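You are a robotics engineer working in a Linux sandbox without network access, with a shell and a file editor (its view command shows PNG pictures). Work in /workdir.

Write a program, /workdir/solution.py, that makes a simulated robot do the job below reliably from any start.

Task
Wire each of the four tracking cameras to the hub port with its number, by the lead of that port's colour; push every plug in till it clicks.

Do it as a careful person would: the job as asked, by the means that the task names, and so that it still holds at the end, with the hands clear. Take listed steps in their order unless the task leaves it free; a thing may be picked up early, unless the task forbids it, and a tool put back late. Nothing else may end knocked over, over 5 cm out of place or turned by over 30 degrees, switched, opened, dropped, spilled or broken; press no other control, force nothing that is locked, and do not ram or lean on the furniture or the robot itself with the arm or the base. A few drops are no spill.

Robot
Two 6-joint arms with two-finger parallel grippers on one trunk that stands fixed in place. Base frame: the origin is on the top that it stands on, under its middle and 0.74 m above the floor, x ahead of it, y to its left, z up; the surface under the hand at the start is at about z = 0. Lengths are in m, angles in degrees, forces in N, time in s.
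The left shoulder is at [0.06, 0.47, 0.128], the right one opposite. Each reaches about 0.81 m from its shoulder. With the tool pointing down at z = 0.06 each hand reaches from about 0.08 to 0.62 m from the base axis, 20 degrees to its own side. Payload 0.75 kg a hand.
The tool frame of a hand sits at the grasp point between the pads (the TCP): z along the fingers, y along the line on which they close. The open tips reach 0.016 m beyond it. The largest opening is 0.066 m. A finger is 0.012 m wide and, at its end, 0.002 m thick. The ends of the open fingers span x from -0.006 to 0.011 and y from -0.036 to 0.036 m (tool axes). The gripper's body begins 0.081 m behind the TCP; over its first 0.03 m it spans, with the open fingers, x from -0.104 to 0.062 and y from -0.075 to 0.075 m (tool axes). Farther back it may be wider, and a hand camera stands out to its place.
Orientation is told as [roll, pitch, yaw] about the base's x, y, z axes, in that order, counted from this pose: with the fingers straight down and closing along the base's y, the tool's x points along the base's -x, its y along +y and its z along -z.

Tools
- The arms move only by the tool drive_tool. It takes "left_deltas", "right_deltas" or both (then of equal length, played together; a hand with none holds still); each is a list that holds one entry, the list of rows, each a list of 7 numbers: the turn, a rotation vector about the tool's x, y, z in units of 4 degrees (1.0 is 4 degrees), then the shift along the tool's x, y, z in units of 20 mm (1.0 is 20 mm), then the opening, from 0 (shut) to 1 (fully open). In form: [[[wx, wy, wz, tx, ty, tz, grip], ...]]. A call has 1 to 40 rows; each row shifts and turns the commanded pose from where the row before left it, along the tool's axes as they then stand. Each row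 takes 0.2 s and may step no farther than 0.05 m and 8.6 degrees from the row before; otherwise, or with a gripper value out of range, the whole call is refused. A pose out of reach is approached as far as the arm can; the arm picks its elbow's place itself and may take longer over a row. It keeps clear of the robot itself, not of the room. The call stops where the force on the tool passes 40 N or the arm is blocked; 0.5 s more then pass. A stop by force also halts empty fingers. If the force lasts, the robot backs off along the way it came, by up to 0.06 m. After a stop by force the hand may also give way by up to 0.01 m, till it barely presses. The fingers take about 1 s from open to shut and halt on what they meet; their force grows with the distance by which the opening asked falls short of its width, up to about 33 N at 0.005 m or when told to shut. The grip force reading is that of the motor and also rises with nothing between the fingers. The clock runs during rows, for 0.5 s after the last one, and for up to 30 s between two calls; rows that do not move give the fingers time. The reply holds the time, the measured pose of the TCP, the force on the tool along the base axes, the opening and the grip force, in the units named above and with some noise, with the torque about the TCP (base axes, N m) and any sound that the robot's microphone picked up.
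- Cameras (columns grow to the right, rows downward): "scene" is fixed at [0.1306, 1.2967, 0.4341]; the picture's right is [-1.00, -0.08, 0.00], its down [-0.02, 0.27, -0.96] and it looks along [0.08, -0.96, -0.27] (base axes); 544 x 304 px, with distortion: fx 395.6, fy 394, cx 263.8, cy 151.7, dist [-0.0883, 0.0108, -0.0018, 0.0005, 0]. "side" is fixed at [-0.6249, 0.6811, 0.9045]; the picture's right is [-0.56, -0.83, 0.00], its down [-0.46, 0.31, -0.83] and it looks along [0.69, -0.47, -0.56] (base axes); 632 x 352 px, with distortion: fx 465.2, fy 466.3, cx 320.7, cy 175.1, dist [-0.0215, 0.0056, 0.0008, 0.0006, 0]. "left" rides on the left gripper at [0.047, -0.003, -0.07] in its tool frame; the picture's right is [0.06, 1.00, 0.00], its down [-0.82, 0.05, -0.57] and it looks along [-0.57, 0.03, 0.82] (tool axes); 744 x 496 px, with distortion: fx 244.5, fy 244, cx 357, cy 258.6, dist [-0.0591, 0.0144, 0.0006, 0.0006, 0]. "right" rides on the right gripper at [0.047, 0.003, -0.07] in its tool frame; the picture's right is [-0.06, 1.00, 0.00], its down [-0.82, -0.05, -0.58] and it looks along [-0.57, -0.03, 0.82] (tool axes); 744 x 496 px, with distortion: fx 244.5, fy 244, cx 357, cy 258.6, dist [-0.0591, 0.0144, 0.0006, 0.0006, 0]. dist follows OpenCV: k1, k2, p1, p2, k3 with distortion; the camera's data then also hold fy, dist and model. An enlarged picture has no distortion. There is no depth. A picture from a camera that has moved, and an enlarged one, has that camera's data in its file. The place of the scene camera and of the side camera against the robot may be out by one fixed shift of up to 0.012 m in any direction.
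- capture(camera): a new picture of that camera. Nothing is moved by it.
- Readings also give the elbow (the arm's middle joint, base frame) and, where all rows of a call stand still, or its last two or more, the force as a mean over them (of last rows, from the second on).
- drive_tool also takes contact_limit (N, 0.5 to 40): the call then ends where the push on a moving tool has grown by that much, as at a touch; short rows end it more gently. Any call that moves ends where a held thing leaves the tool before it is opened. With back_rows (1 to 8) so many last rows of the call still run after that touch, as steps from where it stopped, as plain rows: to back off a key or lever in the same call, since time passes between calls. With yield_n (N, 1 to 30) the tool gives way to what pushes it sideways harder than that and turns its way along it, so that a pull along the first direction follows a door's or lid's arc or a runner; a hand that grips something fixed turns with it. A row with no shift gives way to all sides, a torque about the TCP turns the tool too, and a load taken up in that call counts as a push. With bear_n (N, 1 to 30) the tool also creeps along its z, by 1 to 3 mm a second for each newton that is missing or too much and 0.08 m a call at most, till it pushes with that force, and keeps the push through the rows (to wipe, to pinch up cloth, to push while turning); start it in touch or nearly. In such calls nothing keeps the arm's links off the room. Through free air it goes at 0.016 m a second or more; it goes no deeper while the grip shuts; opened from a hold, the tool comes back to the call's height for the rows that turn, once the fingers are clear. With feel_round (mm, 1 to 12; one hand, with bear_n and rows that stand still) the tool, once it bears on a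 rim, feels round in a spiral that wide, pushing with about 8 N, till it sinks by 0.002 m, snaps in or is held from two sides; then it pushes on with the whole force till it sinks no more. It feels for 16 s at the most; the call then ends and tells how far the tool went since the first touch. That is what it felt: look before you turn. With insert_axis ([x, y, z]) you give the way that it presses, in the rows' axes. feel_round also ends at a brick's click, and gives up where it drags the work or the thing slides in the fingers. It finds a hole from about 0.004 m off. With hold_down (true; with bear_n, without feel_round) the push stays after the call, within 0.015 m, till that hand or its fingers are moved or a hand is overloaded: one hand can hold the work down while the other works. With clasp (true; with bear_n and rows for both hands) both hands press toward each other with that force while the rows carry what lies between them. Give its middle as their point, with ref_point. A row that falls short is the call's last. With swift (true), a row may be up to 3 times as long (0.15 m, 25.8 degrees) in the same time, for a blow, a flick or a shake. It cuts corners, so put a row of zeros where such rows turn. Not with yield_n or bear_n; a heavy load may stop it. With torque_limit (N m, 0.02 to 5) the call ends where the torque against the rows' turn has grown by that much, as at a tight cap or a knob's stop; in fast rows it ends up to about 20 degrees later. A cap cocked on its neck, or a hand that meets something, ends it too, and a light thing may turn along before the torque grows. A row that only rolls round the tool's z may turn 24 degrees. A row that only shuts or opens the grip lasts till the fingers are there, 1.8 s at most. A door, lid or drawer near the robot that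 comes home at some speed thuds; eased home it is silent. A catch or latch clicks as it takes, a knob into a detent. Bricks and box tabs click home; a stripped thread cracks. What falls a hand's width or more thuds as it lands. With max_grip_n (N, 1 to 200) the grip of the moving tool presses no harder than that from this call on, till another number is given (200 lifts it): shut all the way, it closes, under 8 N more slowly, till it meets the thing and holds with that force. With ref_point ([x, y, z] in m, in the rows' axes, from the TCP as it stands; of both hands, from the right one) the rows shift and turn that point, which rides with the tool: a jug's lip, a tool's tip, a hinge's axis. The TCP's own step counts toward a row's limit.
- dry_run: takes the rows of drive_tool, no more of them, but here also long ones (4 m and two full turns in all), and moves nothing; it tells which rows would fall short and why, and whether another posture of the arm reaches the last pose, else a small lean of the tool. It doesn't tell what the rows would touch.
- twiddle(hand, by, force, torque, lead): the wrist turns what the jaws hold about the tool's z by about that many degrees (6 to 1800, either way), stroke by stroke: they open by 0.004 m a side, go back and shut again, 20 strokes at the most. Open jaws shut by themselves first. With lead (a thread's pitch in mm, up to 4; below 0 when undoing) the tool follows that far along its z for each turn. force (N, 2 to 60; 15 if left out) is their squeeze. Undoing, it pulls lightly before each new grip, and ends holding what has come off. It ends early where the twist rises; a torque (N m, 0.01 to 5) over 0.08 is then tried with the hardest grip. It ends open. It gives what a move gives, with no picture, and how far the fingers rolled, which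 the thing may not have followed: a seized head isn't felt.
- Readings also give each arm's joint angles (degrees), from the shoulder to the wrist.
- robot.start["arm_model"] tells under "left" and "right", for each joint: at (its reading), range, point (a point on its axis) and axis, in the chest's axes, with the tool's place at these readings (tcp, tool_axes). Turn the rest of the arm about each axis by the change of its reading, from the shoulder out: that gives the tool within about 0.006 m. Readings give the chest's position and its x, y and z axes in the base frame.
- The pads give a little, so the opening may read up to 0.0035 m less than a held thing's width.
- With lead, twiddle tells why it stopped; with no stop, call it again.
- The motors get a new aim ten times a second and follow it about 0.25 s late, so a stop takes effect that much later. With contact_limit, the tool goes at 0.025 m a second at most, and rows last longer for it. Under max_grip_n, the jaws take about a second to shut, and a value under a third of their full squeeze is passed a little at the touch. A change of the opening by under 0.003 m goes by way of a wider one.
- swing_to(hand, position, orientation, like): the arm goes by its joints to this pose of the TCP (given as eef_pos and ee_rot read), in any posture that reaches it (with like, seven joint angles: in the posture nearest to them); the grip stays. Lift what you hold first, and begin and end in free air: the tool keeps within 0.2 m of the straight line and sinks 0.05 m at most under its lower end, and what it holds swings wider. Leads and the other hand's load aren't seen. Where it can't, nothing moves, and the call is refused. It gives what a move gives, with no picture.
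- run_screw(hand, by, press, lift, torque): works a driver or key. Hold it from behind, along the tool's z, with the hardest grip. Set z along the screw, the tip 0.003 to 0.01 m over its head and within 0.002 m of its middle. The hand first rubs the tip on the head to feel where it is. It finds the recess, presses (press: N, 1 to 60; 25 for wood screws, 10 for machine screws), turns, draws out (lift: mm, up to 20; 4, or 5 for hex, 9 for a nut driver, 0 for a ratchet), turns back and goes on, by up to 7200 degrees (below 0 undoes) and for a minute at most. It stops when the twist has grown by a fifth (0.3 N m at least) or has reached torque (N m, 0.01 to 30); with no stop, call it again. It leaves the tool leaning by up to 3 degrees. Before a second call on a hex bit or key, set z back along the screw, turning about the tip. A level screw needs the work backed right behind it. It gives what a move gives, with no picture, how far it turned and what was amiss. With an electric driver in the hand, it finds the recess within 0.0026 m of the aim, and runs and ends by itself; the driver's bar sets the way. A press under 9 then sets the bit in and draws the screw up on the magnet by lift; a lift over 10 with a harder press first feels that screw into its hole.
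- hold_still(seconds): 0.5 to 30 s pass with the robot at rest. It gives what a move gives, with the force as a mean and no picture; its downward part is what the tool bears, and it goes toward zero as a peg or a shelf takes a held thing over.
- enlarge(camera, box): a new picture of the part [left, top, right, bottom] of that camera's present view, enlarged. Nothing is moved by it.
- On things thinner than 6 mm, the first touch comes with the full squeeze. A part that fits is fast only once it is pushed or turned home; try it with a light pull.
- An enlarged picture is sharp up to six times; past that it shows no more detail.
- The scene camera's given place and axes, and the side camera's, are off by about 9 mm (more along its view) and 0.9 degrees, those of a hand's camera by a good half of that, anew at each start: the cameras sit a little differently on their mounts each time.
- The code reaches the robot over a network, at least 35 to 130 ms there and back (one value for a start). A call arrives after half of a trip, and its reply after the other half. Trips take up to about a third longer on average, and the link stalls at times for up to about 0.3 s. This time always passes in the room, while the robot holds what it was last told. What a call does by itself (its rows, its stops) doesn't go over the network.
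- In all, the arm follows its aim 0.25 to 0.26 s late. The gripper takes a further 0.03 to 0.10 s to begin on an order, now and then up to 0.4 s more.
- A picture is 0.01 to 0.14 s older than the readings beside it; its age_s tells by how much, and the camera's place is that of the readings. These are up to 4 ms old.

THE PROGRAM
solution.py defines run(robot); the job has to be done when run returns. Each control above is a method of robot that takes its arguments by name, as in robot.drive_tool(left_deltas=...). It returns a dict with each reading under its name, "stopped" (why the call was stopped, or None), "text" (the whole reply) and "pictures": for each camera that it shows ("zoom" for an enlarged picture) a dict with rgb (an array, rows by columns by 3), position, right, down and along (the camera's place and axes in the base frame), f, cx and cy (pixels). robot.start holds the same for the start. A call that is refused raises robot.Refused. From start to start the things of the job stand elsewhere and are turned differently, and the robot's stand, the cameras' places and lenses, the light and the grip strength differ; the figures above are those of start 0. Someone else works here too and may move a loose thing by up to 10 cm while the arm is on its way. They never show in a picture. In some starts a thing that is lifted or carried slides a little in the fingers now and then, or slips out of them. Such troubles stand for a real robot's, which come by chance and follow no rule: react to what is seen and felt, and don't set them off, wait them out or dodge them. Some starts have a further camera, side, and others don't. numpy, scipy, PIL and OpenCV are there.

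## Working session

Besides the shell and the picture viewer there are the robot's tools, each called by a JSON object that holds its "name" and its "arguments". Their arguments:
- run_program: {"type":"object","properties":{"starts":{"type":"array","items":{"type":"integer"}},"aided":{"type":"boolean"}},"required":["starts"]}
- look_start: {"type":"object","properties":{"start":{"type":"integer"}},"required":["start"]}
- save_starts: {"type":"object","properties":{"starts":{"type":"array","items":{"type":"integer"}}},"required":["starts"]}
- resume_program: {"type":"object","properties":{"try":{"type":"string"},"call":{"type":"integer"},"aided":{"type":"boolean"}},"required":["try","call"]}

Start 0 reads:
time: 0.0
left_eef_pos: [0.319, 0.2714, 0.2935]
left_ee_rot: [0.7, 0.8, -0.2]
left_wrist_force: [0.2, 0.1, -0.1]
left_wrist_torque: [0.0, 0.02, 0.01]
left_opening: 0.0659
left_gripper_force: 0.2
left_joint angles: [37.5, -4.3, 0.0, 82.5, 0.0, 103.0, 37.3]
left_elbow: [0.0891, 0.448, 0.432]
right_eef_pos: [0.349, -0.0456, 0.2434]
right_ee_rot: [-1.0, 0.7, 0.5]
right_wrist_force: [0.1, 1.2, -1.0]
right_wrist_torque: [-0.09, 0.06, 0.0]
right_opening: 0.0659
right_gripper_force: 0.1
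right_joint angles: [55.7, 47.6, 0.0, 11.0, 0.1, 122.7, 55.2]
right_elbow: [0.2071, -0.254, 0.2859]
chest position: [-0.0001, 0.0002, 0.128]
chest axes: [[1.0, 0.0, 0.0], [0.0, 1.0, 0.0], [0.0, 0.0, 1.0]]
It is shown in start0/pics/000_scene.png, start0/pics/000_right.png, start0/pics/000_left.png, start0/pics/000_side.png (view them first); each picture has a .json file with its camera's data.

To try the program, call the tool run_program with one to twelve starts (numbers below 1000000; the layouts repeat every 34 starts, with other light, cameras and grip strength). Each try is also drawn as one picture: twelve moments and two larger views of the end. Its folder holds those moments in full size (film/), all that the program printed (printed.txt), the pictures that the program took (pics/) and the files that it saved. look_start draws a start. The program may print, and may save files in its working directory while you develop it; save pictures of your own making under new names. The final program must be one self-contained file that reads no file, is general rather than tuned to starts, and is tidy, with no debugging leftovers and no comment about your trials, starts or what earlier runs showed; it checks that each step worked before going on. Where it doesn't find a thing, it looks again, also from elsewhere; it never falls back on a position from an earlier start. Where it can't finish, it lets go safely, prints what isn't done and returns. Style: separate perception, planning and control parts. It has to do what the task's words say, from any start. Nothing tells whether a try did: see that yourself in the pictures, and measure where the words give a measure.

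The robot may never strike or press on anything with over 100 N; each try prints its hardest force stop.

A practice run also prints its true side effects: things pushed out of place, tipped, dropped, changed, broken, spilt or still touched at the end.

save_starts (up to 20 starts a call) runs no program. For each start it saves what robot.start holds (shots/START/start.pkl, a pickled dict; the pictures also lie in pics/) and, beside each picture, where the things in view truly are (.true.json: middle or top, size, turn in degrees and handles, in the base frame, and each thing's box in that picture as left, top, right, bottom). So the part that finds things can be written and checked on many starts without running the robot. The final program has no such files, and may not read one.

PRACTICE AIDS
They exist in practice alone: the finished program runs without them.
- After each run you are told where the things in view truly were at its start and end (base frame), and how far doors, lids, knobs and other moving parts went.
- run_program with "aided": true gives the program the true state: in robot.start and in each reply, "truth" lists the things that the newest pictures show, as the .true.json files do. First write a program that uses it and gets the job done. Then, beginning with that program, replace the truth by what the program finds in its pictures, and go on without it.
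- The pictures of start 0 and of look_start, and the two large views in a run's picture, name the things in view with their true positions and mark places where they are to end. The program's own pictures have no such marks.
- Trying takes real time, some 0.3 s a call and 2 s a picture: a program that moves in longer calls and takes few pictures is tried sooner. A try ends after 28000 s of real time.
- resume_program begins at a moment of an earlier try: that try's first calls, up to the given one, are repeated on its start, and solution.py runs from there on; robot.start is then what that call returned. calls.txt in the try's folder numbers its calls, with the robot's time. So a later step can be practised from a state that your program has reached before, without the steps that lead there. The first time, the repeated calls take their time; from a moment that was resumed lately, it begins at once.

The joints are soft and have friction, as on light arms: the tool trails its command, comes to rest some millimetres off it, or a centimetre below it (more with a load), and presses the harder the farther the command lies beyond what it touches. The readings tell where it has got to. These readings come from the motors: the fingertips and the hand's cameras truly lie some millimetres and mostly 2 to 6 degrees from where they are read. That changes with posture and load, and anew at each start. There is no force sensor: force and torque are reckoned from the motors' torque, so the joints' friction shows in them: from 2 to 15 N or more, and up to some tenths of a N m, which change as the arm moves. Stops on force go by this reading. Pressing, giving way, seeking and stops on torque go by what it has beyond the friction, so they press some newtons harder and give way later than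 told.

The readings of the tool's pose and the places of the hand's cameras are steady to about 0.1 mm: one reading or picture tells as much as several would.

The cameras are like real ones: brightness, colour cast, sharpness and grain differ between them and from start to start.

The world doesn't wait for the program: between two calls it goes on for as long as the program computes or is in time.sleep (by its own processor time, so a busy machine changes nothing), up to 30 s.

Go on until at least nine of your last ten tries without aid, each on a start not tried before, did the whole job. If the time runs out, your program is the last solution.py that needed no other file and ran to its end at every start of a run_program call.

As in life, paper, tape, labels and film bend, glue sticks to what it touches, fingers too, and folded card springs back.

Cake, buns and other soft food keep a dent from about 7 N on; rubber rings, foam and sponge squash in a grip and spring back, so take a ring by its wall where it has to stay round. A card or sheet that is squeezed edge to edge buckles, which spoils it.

```bash
cd /workdir; ls -laR . | head -50; cat start0/pics/*.json | head -150; nproc; free -g; python3 -c "import cv2, scipy, numpy; print(cv2.__version__, scipy.__version__, numpy.__version__)"
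```

```text
.:
total 16
drwxr-xr-x  4 agent agent 4096 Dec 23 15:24 .
drwxr-xr-x 22 root  root  4096 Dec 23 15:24 ..
drwxr-xr-x  2 agent agent 4096 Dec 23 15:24 pics
drwxr-xr-x  3 agent agent 4096 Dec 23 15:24 start0

./pics:
total 8
drwxr-xr-x 2 agent agent 4096 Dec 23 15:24 .
drwxr-xr-x 4 agent agent 4096 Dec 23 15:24 ..

./start0:
total 12
drwxr-xr-x 3 agent agent 4096 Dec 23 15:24 .
drwxr-xr-x 4 agent agent 4096 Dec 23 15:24 ..
drwxr-xr-x 2 agent agent 4096 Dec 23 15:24 pics

./start0/pics:
total 1636
drwxr-xr-x 2 agent agent   4096 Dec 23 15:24 .
drwxr-xr-x 3 agent agent   4096 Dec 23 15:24 ..
-rw-r--r-- 1 agent agent    275 Jan  1  1970 000_left.json
-rw-r--r-- 1 agent agent 535091 Jan  1  1970 000_left.png
-rw-r--r-- 1 agent agent    279 Jan  1  1970 000_right.json
-rw-r--r-- 1 agent agent 514459 Jan  1  1970 000_right.png
-rw-r--r-- 1 agent agent    276 Jan  1  1970 000_scene.json
-rw-r--r-- 1 agent agent 237691 Jan  1  1970 000_scene.png
-rw-r--r-- 1 agent agent    278 Jan  1  1970 000_side.json
-rw-r--r-- 1 agent agent 352358 Jan  1  1970 000_side.png
{"position": [0.2721, 0.2687, 0.3654], "right": [-0.0571, 0.9983, 0.0121], "down": [0.8255, 0.0404, 0.5629], "along": [0.5615, 0.0422, -0.8264], "f": 244.5, "cx": 357.0, "cy": 258.6, "fy": 244.0, "dist": [-0.0591, 0.0144, 0.0006, 0.0006, 0], "model": "radial", "age_s": 0.13}{"position": [0.3032, -0.0428, 0.3141], "right": [0.0498, 0.9986, -0.0187], "down": [0.8244, -0.0306, 0.5652], "along": [0.5638, -0.0435, -0.8248], "f": 244.5, "cx": 357.0, "cy": 258.6, "fy": 244.0, "dist": [-0.0591, 0.0144, 0.0006, 0.0006, 0], "model": "radial", "age_s": 0.118}{"position": [0.1306, 1.2967, 0.4341], "right": [-0.9965, -0.0832, 0.0], "down": [-0.0223, 0.2674, -0.9633], "along": [0.0802, -0.96, -0.2683], "f": 395.6, "cx": 263.8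, "cy": 151.7, "fy": 394.0, "dist": [-0.0883, 0.0108, -0.0018, 0.0005, 0], "model": "radial", "age_s": 0.116}{"position": [-0.6249, 0.6811, 0.9045], "right": [-0.5615, -0.8275, 0.0], "down": [-0.4635, 0.3145, -0.8284], "along": [0.6855, -0.4652, -0.5601], "f": 465.2, "cx": 320.7, "cy": 175.1, "fy": 466.3, "dist": [-0.0215, 0.0056, 0.0008, 0.0006, 0], "model": "radial", "age_s": 0.112}2
               total        used        free      shared  buff/cache   available
Mem:               3           0           3           0           0           3
Swap:              0           0           0
4.12.0 1.16.1 2.3.5
```

View /workdir/start0/pics/000_scene.png

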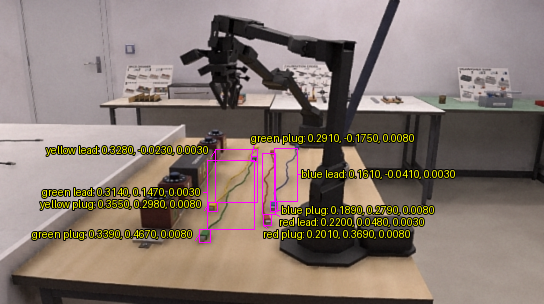

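View /workdir/start0/pics/000_right.png

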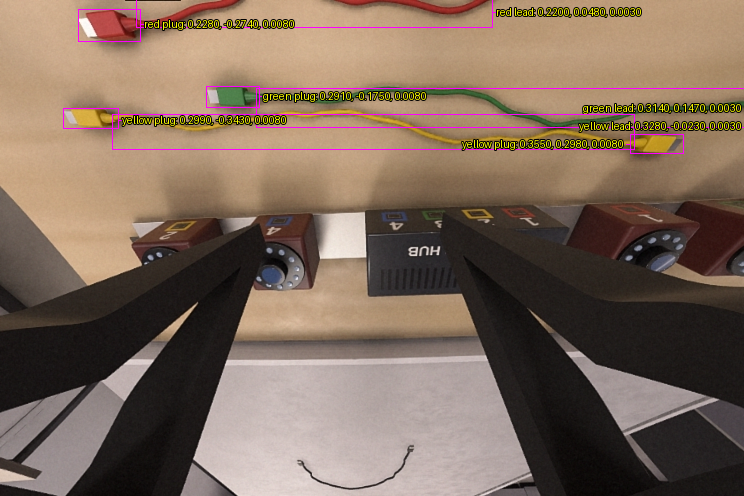

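View /workdir/start0/pics/000_left.png

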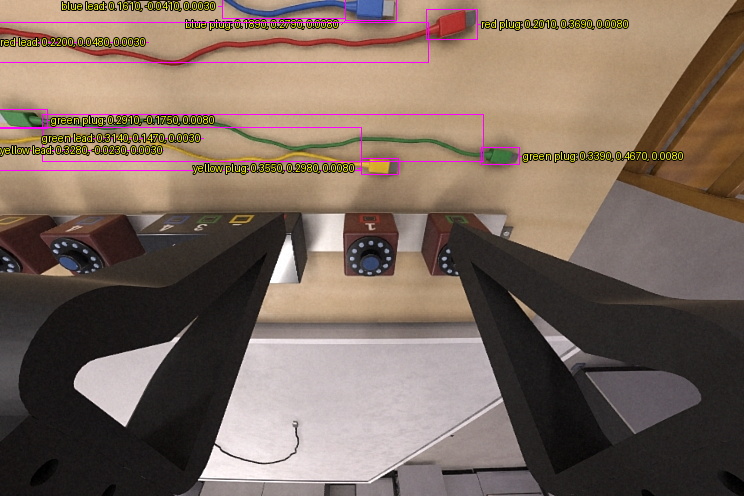

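View /workdir/start0/pics/000_side.png

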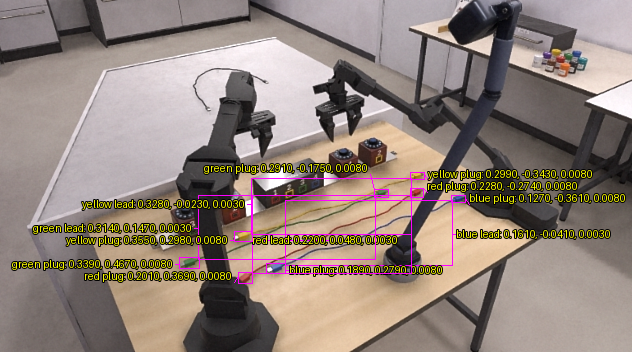

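{"name": "save_starts", "arguments": {"starts": [0,1,2,3,4,5,6,7,8,9,10,11,12,13,14,15,16,17,18,19]}}

```text
shots/0: start.pkl, pics/000_scene.true.json, pics/000_right.true.json, pics/000_left.true.json, pics/000_side.true.json
shots/1: start.pkl, pics/000_scene.true.json, pics/000_right.true.json, pics/000_left.true.json, pics/000_side.true.json
shots/2: start.pkl, pics/000_scene.true.json, pics/000_right.true.json, pics/000_left.true.json, pics/000_side.true.json
shots/3: start.pkl, pics/000_scene.true.json, pics/000_right.true.json, pics/000_left.true.json, pics/000_side.true.json
shots/4: start.pkl, pics/000_scene.true.json, pics/000_right.true.json, pics/000_left.true.json, pics/000_side.true.json
shots/5: start.pkl, pics/000_scene.true.json, pics/000_right.true.json, pics/000_left.true.json, pics/000_side.true.json
shots/6: start.pkl, pics/000_scene.true.json, pics/000_right.true.json, pics/000_left.true.json, pics/000_side.true.json
shots/7: start.pkl, pics/000_scene.true.json, pics/000_right.true.json, pics/000_left.true.json, pics/000_side.true.json
shots/8: start.pkl, pics/000_scene.true.json, pics/000_right.true.json, pics/000_left.true.json, pics/000_side.true.json
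shots/9: start.pkl, pics/000_scene.true.json, pics/000_right.true.json, pics/000_left.true.json, pics/000_side.true.json
shots/10: start.pkl, pics/000_scene.true.json, pics/000_right.true.json, pics/000_left.true.json, pics/000_side.true.json
shots/11: start.pkl, pics/000_scene.true.json, pics/000_right.true.json, pics/000_left.true.json, pics/000_side.true.json
shots/12: start.pkl, pics/000_scene.true.json, pics/000_right.true.json, pics/000_left.true.json, pics/000_side.true.json
shots/13: start.pkl, pics/000_scene.true.json, pics/000_right.true.json, pics/000_left.true.json, pics/000_side.true.json
shots/14: start.pkl, pics/000_scene.true.json, pics/000_right.true.json, pics/000_left.true.json, pics/000_side.true.json
shots/15: start.pkl, pics/000_scene.true.json, pics/000_right.true.json, pics/000_left.true.json, pics/000_side.true.json
shots/16: start.pkl, pics/000_scene.true.json, pics/000_right.true.json, pics/000_left.true.json, pics/000_side.true.json
shots/17: start.pkl, pics/000_scene.true.json, pics/000_right.true.json, pics/000_left.true.json, pics/000_side.true.json
shots/18: start.pkl, pics/000_scene.true.json, pics/000_right.true.json, pics/000_left.true.json, pics/000_side.true.json
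shots/19: start.pkl, pics/000_scene.true.json, pics/000_right.true.json, pics/000_left.true.json, pics/000_side.true.json
```

{"name": "save_starts", "arguments": {"starts": [20,21,22,23,24,25,26,27,28,29,30,31,32,33,34,35]}}

```text
shots/20: start.pkl, pics/000_scene.true.json, pics/000_right.true.json, pics/000_left.true.json, pics/000_side.true.json
shots/21: start.pkl, pics/000_scene.true.json, pics/000_right.true.json, pics/000_left.true.json, pics/000_side.true.json
shots/22: start.pkl, pics/000_scene.true.json, pics/000_right.true.json, pics/000_left.true.json, pics/000_side.true.json
shots/23: start.pkl, pics/000_scene.true.json, pics/000_right.true.json, pics/000_left.true.json, pics/000_side.true.json
shots/24: start.pkl, pics/000_scene.true.json, pics/000_right.true.json, pics/000_left.true.json, pics/000_side.true.json
shots/25: start.pkl, pics/000_scene.true.json, pics/000_right.true.json, pics/000_left.true.json, pics/000_side.true.json
shots/26: start.pkl, pics/000_scene.true.json, pics/000_right.true.json, pics/000_left.true.json, pics/000_side.true.json
shots/27: start.pkl, pics/000_scene.true.json, pics/000_right.true.json, pics/000_left.true.json, pics/000_side.true.json
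shots/28: start.pkl, pics/000_scene.true.json, pics/000_right.true.json, pics/000_left.true.json, pics/000_side.true.json
shots/29: start.pkl, pics/000_scene.true.json, pics/000_right.true.json, pics/000_left.true.json, pics/000_side.true.json
shots/30: start.pkl, pics/000_scene.true.json, pics/000_right.true.json, pics/000_left.true.json, pics/000_side.true.json
shots/31: start.pkl, pics/000_scene.true.json, pics/000_right.true.json, pics/000_left.true.json, pics/000_side.true.json
shots/32: start.pkl, pics/000_scene.true.json, pics/000_right.true.json, pics/000_left.true.json, pics/000_side.true.json
shots/33: start.pkl, pics/000_scene.true.json, pics/000_right.true.json, pics/000_left.true.json, pics/000_side.true.json
shots/34: start.pkl, pics/000_scene.true.json, pics/000_right.true.json, pics/000_left.true.json, pics/000_side.true.json
shots/35: start.pkl, pics/000_scene.true.json, pics/000_right.true.json, pics/000_left.true.json, pics/000_side.true.json
```

```bash
cd /workdir; ls -R shots/0; for c in scene right left side; do echo $c; cat shots/0/pics/000_$c.true.json; echo; done; python3 -c "
import pickle, pprint
s=pickle.load(open('shots/0/start.pkl','rb'))
for k,v in s.items():
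    if k=='pictures':
        for c,p in v.items():
            print(c,{a:(b if a!='rgb' else b.shape) for a,b in p.items()})
    else: print(k, ':', v)
"
```

```text
shots/0:
pics
start.pkl

shots/0/pics:
000_left.json
000_left.png
000_left.true.json
000_right.json
000_right.png
000_right.true.json
000_scene.json
000_scene.png
000_scene.true.json
000_side.json
000_side.png
000_side.true.json
scene
{"time_s": 0.0, "things": [{"name": "blue lead", "centre": [0.161, -0.041, 0.003], "corners": [[0.188, 0.255, 0.008], [0.13, -0.336, 0.008], [0.13, -0.336, 0.008], [0.188, 0.255, 0.008]], "top_z": 0.008, "box": [274, 148, 297, 201]}, {"name": "blue plug", "centre": [0.189, 0.279, 0.008], "size": [0.017, 0.015, 0.053], "yaw": -3.0, "tilt": 90, "foot_top_z": [0.0, 0.015], "box": [270, 201, 277, 211]}, {"name": "blue plug", "centre": [0.127, -0.361, 0.008], "size": [0.017, 0.015, 0.053], "yaw": 174.0, "tilt": 90, "foot_top_z": [0.0, 0.015]}, {"name": "red lead", "centre": [0.22, 0.048, 0.003], "corners": [[0.207, 0.345, 0.008], [0.207, 0.345, 0.008], [0.227, -0.249, 0.008], [0.227, -0.249, 0.008]], "top_z": 0.008, "box": [262, 153, 275, 214]}, {"name": "red plug", "centre": [0.201, 0.369, 0.008], "size": [0.017, 0.015, 0.053], "yaw": 14.0, "tilt": 90, "foot_top_z": [0.0, 0.015], "box": [263, 214, 271, 225]}, {"name": "red plug", "centre": [0.228, -0.274, 0.008], "size": [0.017, 0.015, 0.053], "yaw": -178.0, "tilt": 90, "foot_top_z": [0.0, 0.015]}, {"name": "green lead", "centre": [0.314, 0.147, 0.003], "corners": [[0.337, 0.442, 0.008], [0.293, -0.15, 0.008], [0.293, -0.15, 0.008], [0.337, 0.442, 0.008]], "top_z": 0.008, "box": [207, 160, 254, 229]}, {"name": "green plug", "centre": [0.339, 0.467, 0.008], "size": [0.017, 0.015, 0.053], "yaw": -4.0, "tilt": 90, "foot_top_z": [0.0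, 0.015], "box": [199, 229, 210, 242]}, {"name": "green plug", "centre": [0.291, -0.175, 0.008], "size": [0.017, 0.015, 0.053], "yaw": 176.0, "tilt": 90, "foot_top_z": [0.0, 0.015], "box": [251, 156, 257, 161]}, {"name": "yellow lead", "centre": [0.328, -0.023, 0.003], "corners": [[0.353, 0.273, 0.008], [0.302, -0.319, 0.008], [0.302, -0.319, 0.008], [0.353, 0.273, 0.008]], "top_z": 0.008, "box": [215, 149, 257, 202]}, {"name": "yellow plug", "centre": [0.355, 0.298, 0.008], "size": [0.017, 0.015, 0.053], "yaw": -5.0, "tilt": 90, "foot_top_z": [0.0, 0.015], "box": [208, 202, 217, 211]}, {"name": "yellow plug", "centre": [0.299, -0.343, 0.008], "size": [0.017, 0.015, 0.053], "yaw": 175.0, "tilt": 90, "foot_top_z": [0.0, 0.015]}]}
right
{"time_s": 0.0, "things": [{"name": "blue lead", "centre": [0.161, -0.041, 0.003], "corners": [[0.188, 0.255, 0.008], [0.13, -0.336, 0.008], [0.13, -0.336, 0.008], [0.188, 0.255, 0.008]], "top_z": 0.008}, {"name": "blue plug", "centre": [0.189, 0.279, 0.008], "size": [0.017, 0.015, 0.053], "yaw": -3.0, "tilt": 90, "foot_top_z": [0.0, 0.015]}, {"name": "blue plug", "centre": [0.127, -0.361, 0.008], "size": [0.017, 0.015, 0.053], "yaw": 174.0, "tilt": 90, "foot_top_z": [0.0, 0.015]}, {"name": "red lead", "centre": [0.22, 0.048, 0.003], "corners": [[0.207, 0.345, 0.008], [0.207, 0.345, 0.008], [0.227, -0.249, 0.008], [0.227, -0.249, 0.008]], "top_z": 0.008, "box": [136, -1, 492, 27]}, {"name": "red plug", "centre": [0.201, 0.369, 0.008], "size": [0.017, 0.015, 0.053], "yaw": 14.0, "tilt": 90, "foot_top_z": [0.0, 0.015]}, {"name": "red plug", "centre": [0.228, -0.274, 0.008], "size": [0.017, 0.015, 0.053], "yaw": -178.0, "tilt": 90, "foot_top_z": [0.0, 0.015], "box": [78, 9, 140, 41]}, {"name": "green lead", "centre": [0.314, 0.147, 0.003], "corners":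 [[0.337, 0.442, 0.008], [0.293, -0.15, 0.008], [0.293, -0.15, 0.008], [0.337, 0.442, 0.008]], "top_z": 0.008, "box": [256, 88, 755, 127]}, {"name": "green plug", "centre": [0.339, 0.467, 0.008], "size": [0.017, 0.015, 0.053], "yaw": -4.0, "tilt": 90, "foot_top_z": [0.0, 0.015]}, {"name": "green plug", "centre": [0.291, -0.175, 0.008], "size": [0.017, 0.015, 0.053], "yaw": 176.0, "tilt": 90, "foot_top_z": [0.0, 0.015], "box": [206, 86, 259, 107]}, {"name": "yellow lead", "centre": [0.328, -0.023, 0.003], "corners": [[0.353, 0.273, 0.008], [0.302, -0.319, 0.008], [0.302, -0.319, 0.008], [0.353, 0.273, 0.008]], "top_z": 0.008, "box": [112, 114, 634, 149]}, {"name": "yellow plug", "centre": [0.355, 0.298, 0.008], "size": [0.017, 0.015, 0.053], "yaw": -5.0, "tilt": 90, "foot_top_z": [0.0, 0.015], "box": [630, 134, 683, 153]}, {"name": "yellow plug", "centre": [0.299, -0.343, 0.008], "size": [0.017, 0.015, 0.053], "yaw": 175.0, "tilt": 90, "foot_top_z": [0.0, 0.015], "box": [63, 108, 118, 128]}]}
left
{"time_s": 0.0, "things": [{"name": "blue lead", "centre": [0.161, -0.041, 0.003], "corners": [[0.188, 0.255, 0.008], [0.13, -0.336, 0.008], [0.13, -0.336, 0.008], [0.188, 0.255, 0.008]], "top_z": 0.008, "box": [222, -3, 345, 18]}, {"name": "blue plug", "centre": [0.189, 0.279, 0.008], "size": [0.017, 0.015, 0.053], "yaw": -3.0, "tilt": 90, "foot_top_z": [0.0, 0.015], "box": [345, -3, 396, 20]}, {"name": "blue plug", "centre": [0.127, -0.361, 0.008], "size": [0.017, 0.015, 0.053], "yaw": 174.0, "tilt": 90, "foot_top_z": [0.0, 0.015]}, {"name": "red lead", "centre": [0.22, 0.048, 0.003], "corners": [[0.207, 0.345, 0.008], [0.207, 0.345, 0.008], [0.227, -0.249, 0.008], [0.227, -0.249, 0.008]], "top_z": 0.008, "box": [-46, 22, 428, 62]}, {"name": "red plug", "centre": [0.201, 0.369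, 0.008], "size": [0.017, 0.015, 0.053], "yaw": 14.0, "tilt": 90, "foot_top_z": [0.0, 0.015], "box": [426, 9, 477, 39]}, {"name": "red plug", "centre": [0.228, -0.274, 0.008], "size": [0.017, 0.015, 0.053], "yaw": -178.0, "tilt": 90, "foot_top_z": [0.0, 0.015]}, {"name": "green lead", "centre": [0.314, 0.147, 0.003], "corners": [[0.337, 0.442, 0.008], [0.293, -0.15, 0.008], [0.293, -0.15, 0.008], [0.337, 0.442, 0.008]], "top_z": 0.008, "box": [42, 114, 483, 161]}, {"name": "green plug", "centre": [0.339, 0.467, 0.008], "size": [0.017, 0.015, 0.053], "yaw": -4.0, "tilt": 90, "foot_top_z": [0.0, 0.015], "box": [481, 147, 519, 164]}, {"name": "green plug", "centre": [0.291, -0.175, 0.008], "size": [0.017, 0.015, 0.053], "yaw": 176.0, "tilt": 90, "foot_top_z": [0.0, 0.015], "box": [-8, 109, 47, 128]}, {"name": "yellow lead", "centre": [0.328, -0.023, 0.003], "corners": [[0.353, 0.273, 0.008], [0.302, -0.319, 0.008], [0.302, -0.319, 0.008], [0.353, 0.273, 0.008]], "top_z": 0.008, "box": [-35, 127, 361, 170]}, {"name": "yellow plug", "centre": [0.355, 0.298, 0.008], "size": [0.017, 0.015, 0.053], "yaw": -5.0, "tilt": 90, "foot_top_z": [0.0, 0.015], "box": [361, 158, 398, 174]}, {"name": "yellow plug", "centre": [0.299, -0.343, 0.008], "size": [0.017, 0.015, 0.053], "yaw": 175.0, "tilt": 90, "foot_top_z": [0.0, 0.015]}]}
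side
{"time_s": 0.0, "things": [{"name": "blue lead", "centre": [0.161, -0.041, 0.003], "corners": [[0.188, 0.255, 0.008], [0.13, -0.336, 0.008], [0.13, -0.336, 0.008], [0.188, 0.255, 0.008]], "top_z": 0.008, "box": [285, 200, 452, 265]}, {"name": "blue plug", "centre": [0.189, 0.279, 0.008], "size": [0.017, 0.015, 0.053], "yaw": -3.0, "tilt": 90, "foot_top_z": [0.0, 0.015], "box": [266, 263, 285, 273]}, {"name": "blue plug", "centre": [0.127, -0.361, 0.008], "size": [0.017, 0.015, 0.053], "yaw": 174.0, "tilt": 90, "foot_top_z": [0.0, 0.015], "box": [451, 195, 465, 202]}, {"name": "red lead", "centre": [0.22, 0.048, 0.003], "corners": [[0.207, 0.345, 0.008], [0.207, 0.345, 0.008], [0.227, -0.249, 0.008], [0.227, -0.249, 0.008]], "top_z": 0.008, "box": [252, 195, 411, 273]}, {"name": "red plug", "centre": [0.201, 0.369, 0.008], "size": [0.017, 0.015, 0.053], "yaw": 14.0, "tilt": 90, "foot_top_z": [0.0, 0.015], "box": [238, 272, 252, 283]}, {"name": "red plug", "centre": [0.228, -0.274, 0.008], "size": [0.017, 0.015, 0.053], "yaw": -178.0, "tilt": 90, "foot_top_z": [0.0, 0.015], "box": [410, 188, 423, 197]}, {"name": "green lead", "centre": [0.314, 0.147, 0.003], "corners": [[0.337, 0.442, 0.008], [0.293, -0.15, 0.008], [0.293, -0.15, 0.008], [0.337, 0.442, 0.008]], "top_z": 0.008, "box": [198, 195, 375, 259]}, {"name": "green plug", "centre": [0.339, 0.467, 0.008], "size": [0.017, 0.015, 0.053], "yaw": -4.0, "tilt": 90, "foot_top_z": [0.0, 0.015], "box": [179, 257, 199, 268]}, {"name": "green plug", "centre": [0.291, -0.175, 0.008], "size": [0.017, 0.015, 0.053], "yaw": 176.0, "tilt": 90, "foot_top_z": [0.0, 0.015], "box": [374, 189, 388, 197]}, {"name": "yellow lead", "centre": [0.328, -0.023, 0.003], "corners": [[0.353, 0.273, 0.008], [0.302, -0.319, 0.008], [0.302, -0.319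, 0.008], [0.353, 0.273, 0.008]], "top_z": 0.008, "box": [251, 178, 411, 234]}, {"name": "yellow plug", "centre": [0.355, 0.298, 0.008], "size": [0.017, 0.015, 0.053], "yaw": -5.0, "tilt": 90, "foot_top_z": [0.0, 0.015], "box": [234, 231, 252, 241]}, {"name": "yellow plug", "centre": [0.299, -0.343, 0.008], "size": [0.017, 0.015, 0.053], "yaw": 175.0, "tilt": 90, "foot_top_z": [0.0, 0.015], "box": [410, 172, 424, 179]}]}
stopped : None
text : time: 0.0
left_eef_pos: [0.319, 0.2714, 0.2935]
left_ee_rot: [0.7, 0.8, -0.2]
left_wrist_force: [0.2, 0.1, -0.1]
left_wrist_torque: [0.0, 0.02, 0.01]
left_opening: 0.0659
left_gripper_force: 0.2
left_joint angles: [37.5, -4.3, 0.0, 82.5, 0.0, 103.0, 37.3]
left_elbow: [0.0891, 0.448, 0.432]
right_eef_pos: [0.349, -0.0456, 0.2434]
right_ee_rot: [-1.0, 0.7, 0.5]
right_wrist_force: [0.1, 1.2, -1.0]
right_wrist_torque: [-0.09, 0.06, 0.0]
right_opening: 0.0659
right_gripper_force: 0.1
right_joint angles: [55.7, 47.6, 0.0, 11.0, 0.1, 122.7, 55.2]
right_elbow: [0.2071, -0.254, 0.2859]
chest position: [-0.0001, 0.0002, 0.128]
chest axes: [[1.0, 0.0, 0.0], [0.0, 1.0, 0.0], [0.0, 0.0, 1.0]]
time : 0.0
left_eef_pos : [0.319, 0.2714, 0.2935]
left_ee_rot : [0.7, 0.8, -0.2]
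left_wrist_force : [0.2, 0.1, -0.1]
left_wrist_torque : [0.0, 0.02, 0.01]
left_opening : 0.0659
left_gripper_force : 0.2
left_joint angles : [37.5, -4.3, 0.0, 82.5, 0.0, 103.0, 37.3]
left_elbow : [0.0891, 0.448, 0.432]
right_eef_pos : [0.349, -0.0456, 0.2434]
right_ee_rot : [-1.0, 0.7, 0.5]
right_wrist_force : [0.1, 1.2, -1.0]
right_wrist_torque : [-0.09, 0.06, 0.0]
right_opening : 0.0659
right_gripper_force : 0.1
right_joint angles : [55.7, 47.6, 0.0, 11.0, 0.1, 122.7, 55.2]
right_elbow : [0.2071, -0.254, 0.2859]
chest position : [-0.0001, 0.0002, 0.128]
chest axes : [[1.0, 0.0, 0.0], [0.0, 1.0, 0.0], [0.0, 0.0, 1.0]]
scene {'position': array([0.1306, 1.2967, 0.4341]), 'right': array([-0.9965, -0.0832,  0.    ]), 'down': array([-0.0223,  0.2674, -0.9633]), 'along': array([ 0.0802, -0.96  , -0.2683]), 'f': 395.6, 'cx': 263.8, 'cy': 151.7, 'fy': 394.0, 'dist': array([-0.0883,  0.0108, -0.0018,  0.0005,  0.    ]), 'model': 'radial', 'age_s': 0.116, 'rgb': (304, 544, 3)}
right {'position': array([ 0.3032, -0.0428,  0.3141]), 'right': array([ 0.0498,  0.9986, -0.0187]), 'down': array([ 0.8244, -0.0306,  0.5652]), 'along': array([ 0.5638, -0.0435, -0.8248]), 'f': 244.5, 'cx': 357.0, 'cy': 258.6, 'fy': 244.0, 'dist': array([-0.0591,  0.0144,  0.0006,  0.0006,  0.    ]), 'model': 'radial', 'age_s': 0.118, 'rgb': (496, 744, 3)}
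left {'position': array([0.2721, 0.2687, 0.3654]), 'right': array([-0.0571,  0.9983,  0.0121]), 'down': array([0.8255, 0.0404, 0.5629]), 'along': array([ 0.5615,  0.0422, -0.8264]), 'f': 244.5, 'cx': 357.0, 'cy': 258.6, 'fy': 244.0, 'dist': array([-0.0591,  0.0144,  0.0006,  0.0006,  0.    ]), 'model': 'radial', 'age_s': 0.13, 'rgb': (496, 744, 3)}
side {'position': array([-0.6249,  0.6811,  0.9045]), 'right': array([-0.5615, -0.8275,  0.    ]), 'down': array([-0.4635,  0.3145, -0.8284]), 'along': array([ 0.6855, -0.4652, -0.5601]), 'f': 465.2, 'cx': 320.7, 'cy': 175.1, 'fy': 466.3, 'dist': array([-0.0215,  0.0056,  0.0008,  0.0006,  0.    ]), 'model': 'radial', 'age_s': 0.112, 'rgb': (352, 632, 3)}
arm_model : {'left': {'at': [37.51, -4.33, 0.0, 82.48, -0.03, 102.97, 37.3], 'range': [[-175.0, 175.0], [-104.0, 70.0], [0.0, 0.0], [2.0, 178.0], [-175.0, 175.0], [-105.0, 126.0], [-175.0, 175.0]], 'point': [[0.06, 0.47, -0.048], [0.06, 0.47, 0.0], [0.06, 0.47, 0.0], [0.0891, 0.4477, 0.3037], [0.2444, 0.3285, 0.3448], [0.322, 0.2689, 0.3653], [0.3204, 0.2702, 0.2606]], 'axis': [[0.0, 0.0, -1.0], [0.6088, 0.7933, 0.0], [0.0, 0.0, 0.0], [0.6088, 0.7933, 0.0], [-0.7764, 0.5959, -0.2054], [0.6088, 0.7933, 0.0005], [0.0152, -0.0122, 0.9998]], 'slides': [False, False, False, False, False, False, False], 'tcp': [0.3191, 0.2713, 0.1656], 'tool_axes': [[-0.9999, 0.0027, 0.0144], [0.0028, 0.9999, 0.0122], [-0.0144, 0.0122, -0.9998]]}, 'right': {'at': [55.74, 47.6, 0.0, 10.96, 0.06, 122.67, 55.17], 'range': [[-175.0, 175.0], [-104.0, 70.0], [0.0, 0.0], [2.0, 178.0], [-175.0, 175.0], [-105.0, 126.0], [-175.0, 175.0]], 'point': [[0.06, -0.47, -0.048], [0.06, -0.47, 0.0], [0.06, -0.47, 0.0], [0.2073, -0.2537, 0.1584], [0.3034, -0.1127, 0.2627], [0.3514, -0.0422, 0.3149], [0.3501, -0.044, 0.2102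]], 'axis': [[0.0, 0.0, 1.0], [-0.8265, 0.563, 0.0], [0.0, 0.0, 0.0], [-0.8265, 0.563, 0.0], [0.4803, 0.7051, 0.5217], [-0.8268, 0.5625, 0.0009], [-0.0128, -0.0172, -0.9998]], 'slides': [False, False, False, False, False, False, False], 'tcp': [0.3489, -0.0456, 0.1152], 'tool_axes': [[-0.9999, -0.0095, 0.0121], [-0.0097, 0.9998, -0.0171], [-0.012, -0.0172, -0.9998]]}}
```

```bash
cd /workdir; mkdir -p v; cat > mont.py <<'E'
import sys, cv2, numpy as np
def mont(files, out, cols=3, scale=1.0, labels=None):
    ims=[cv2.imread(f) if isinstance(f,str) else f for f in files]
    h=max(i.shape[0] for i in ims); w=max(i.shape[1] for i in ims)
    rows=(len(ims)+cols-1)//cols
    M=np.zeros((rows*h,cols*w,3),np.uint8)
    for k,i in enumerate(ims):
        i=i.copy()
        if labels: cv2.putText(i,str(labels[k]),(5,20),0,0.6,(0,255,255),2)
        M[k//cols*h:k//cols*h+i.shape[0],k%cols*w:k%cols*w+i.shape[1]]=i
    if scale!=1: M=cv2.resize(M,None,fx=scale,fy=scale,interpolation=cv2.INTER_AREA if scale<1 else cv2.INTER_CUBIC)
    cv2.imwrite(out,M)
E
python3 -c "
from mont import *
mont([f'shots/{i}/pics/000_side.png' for i in range(9)],'v/a.png',3,1,list(range(9)))
mont([f'shots/{i}/pics/000_{c}.png' for i in range(1,4) for c in ('right','left')],'v/b.png',2,1,[f'{i}{c}' for i in range(1,4) for c in 'rl'])
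"
```

```text
(no output)
```

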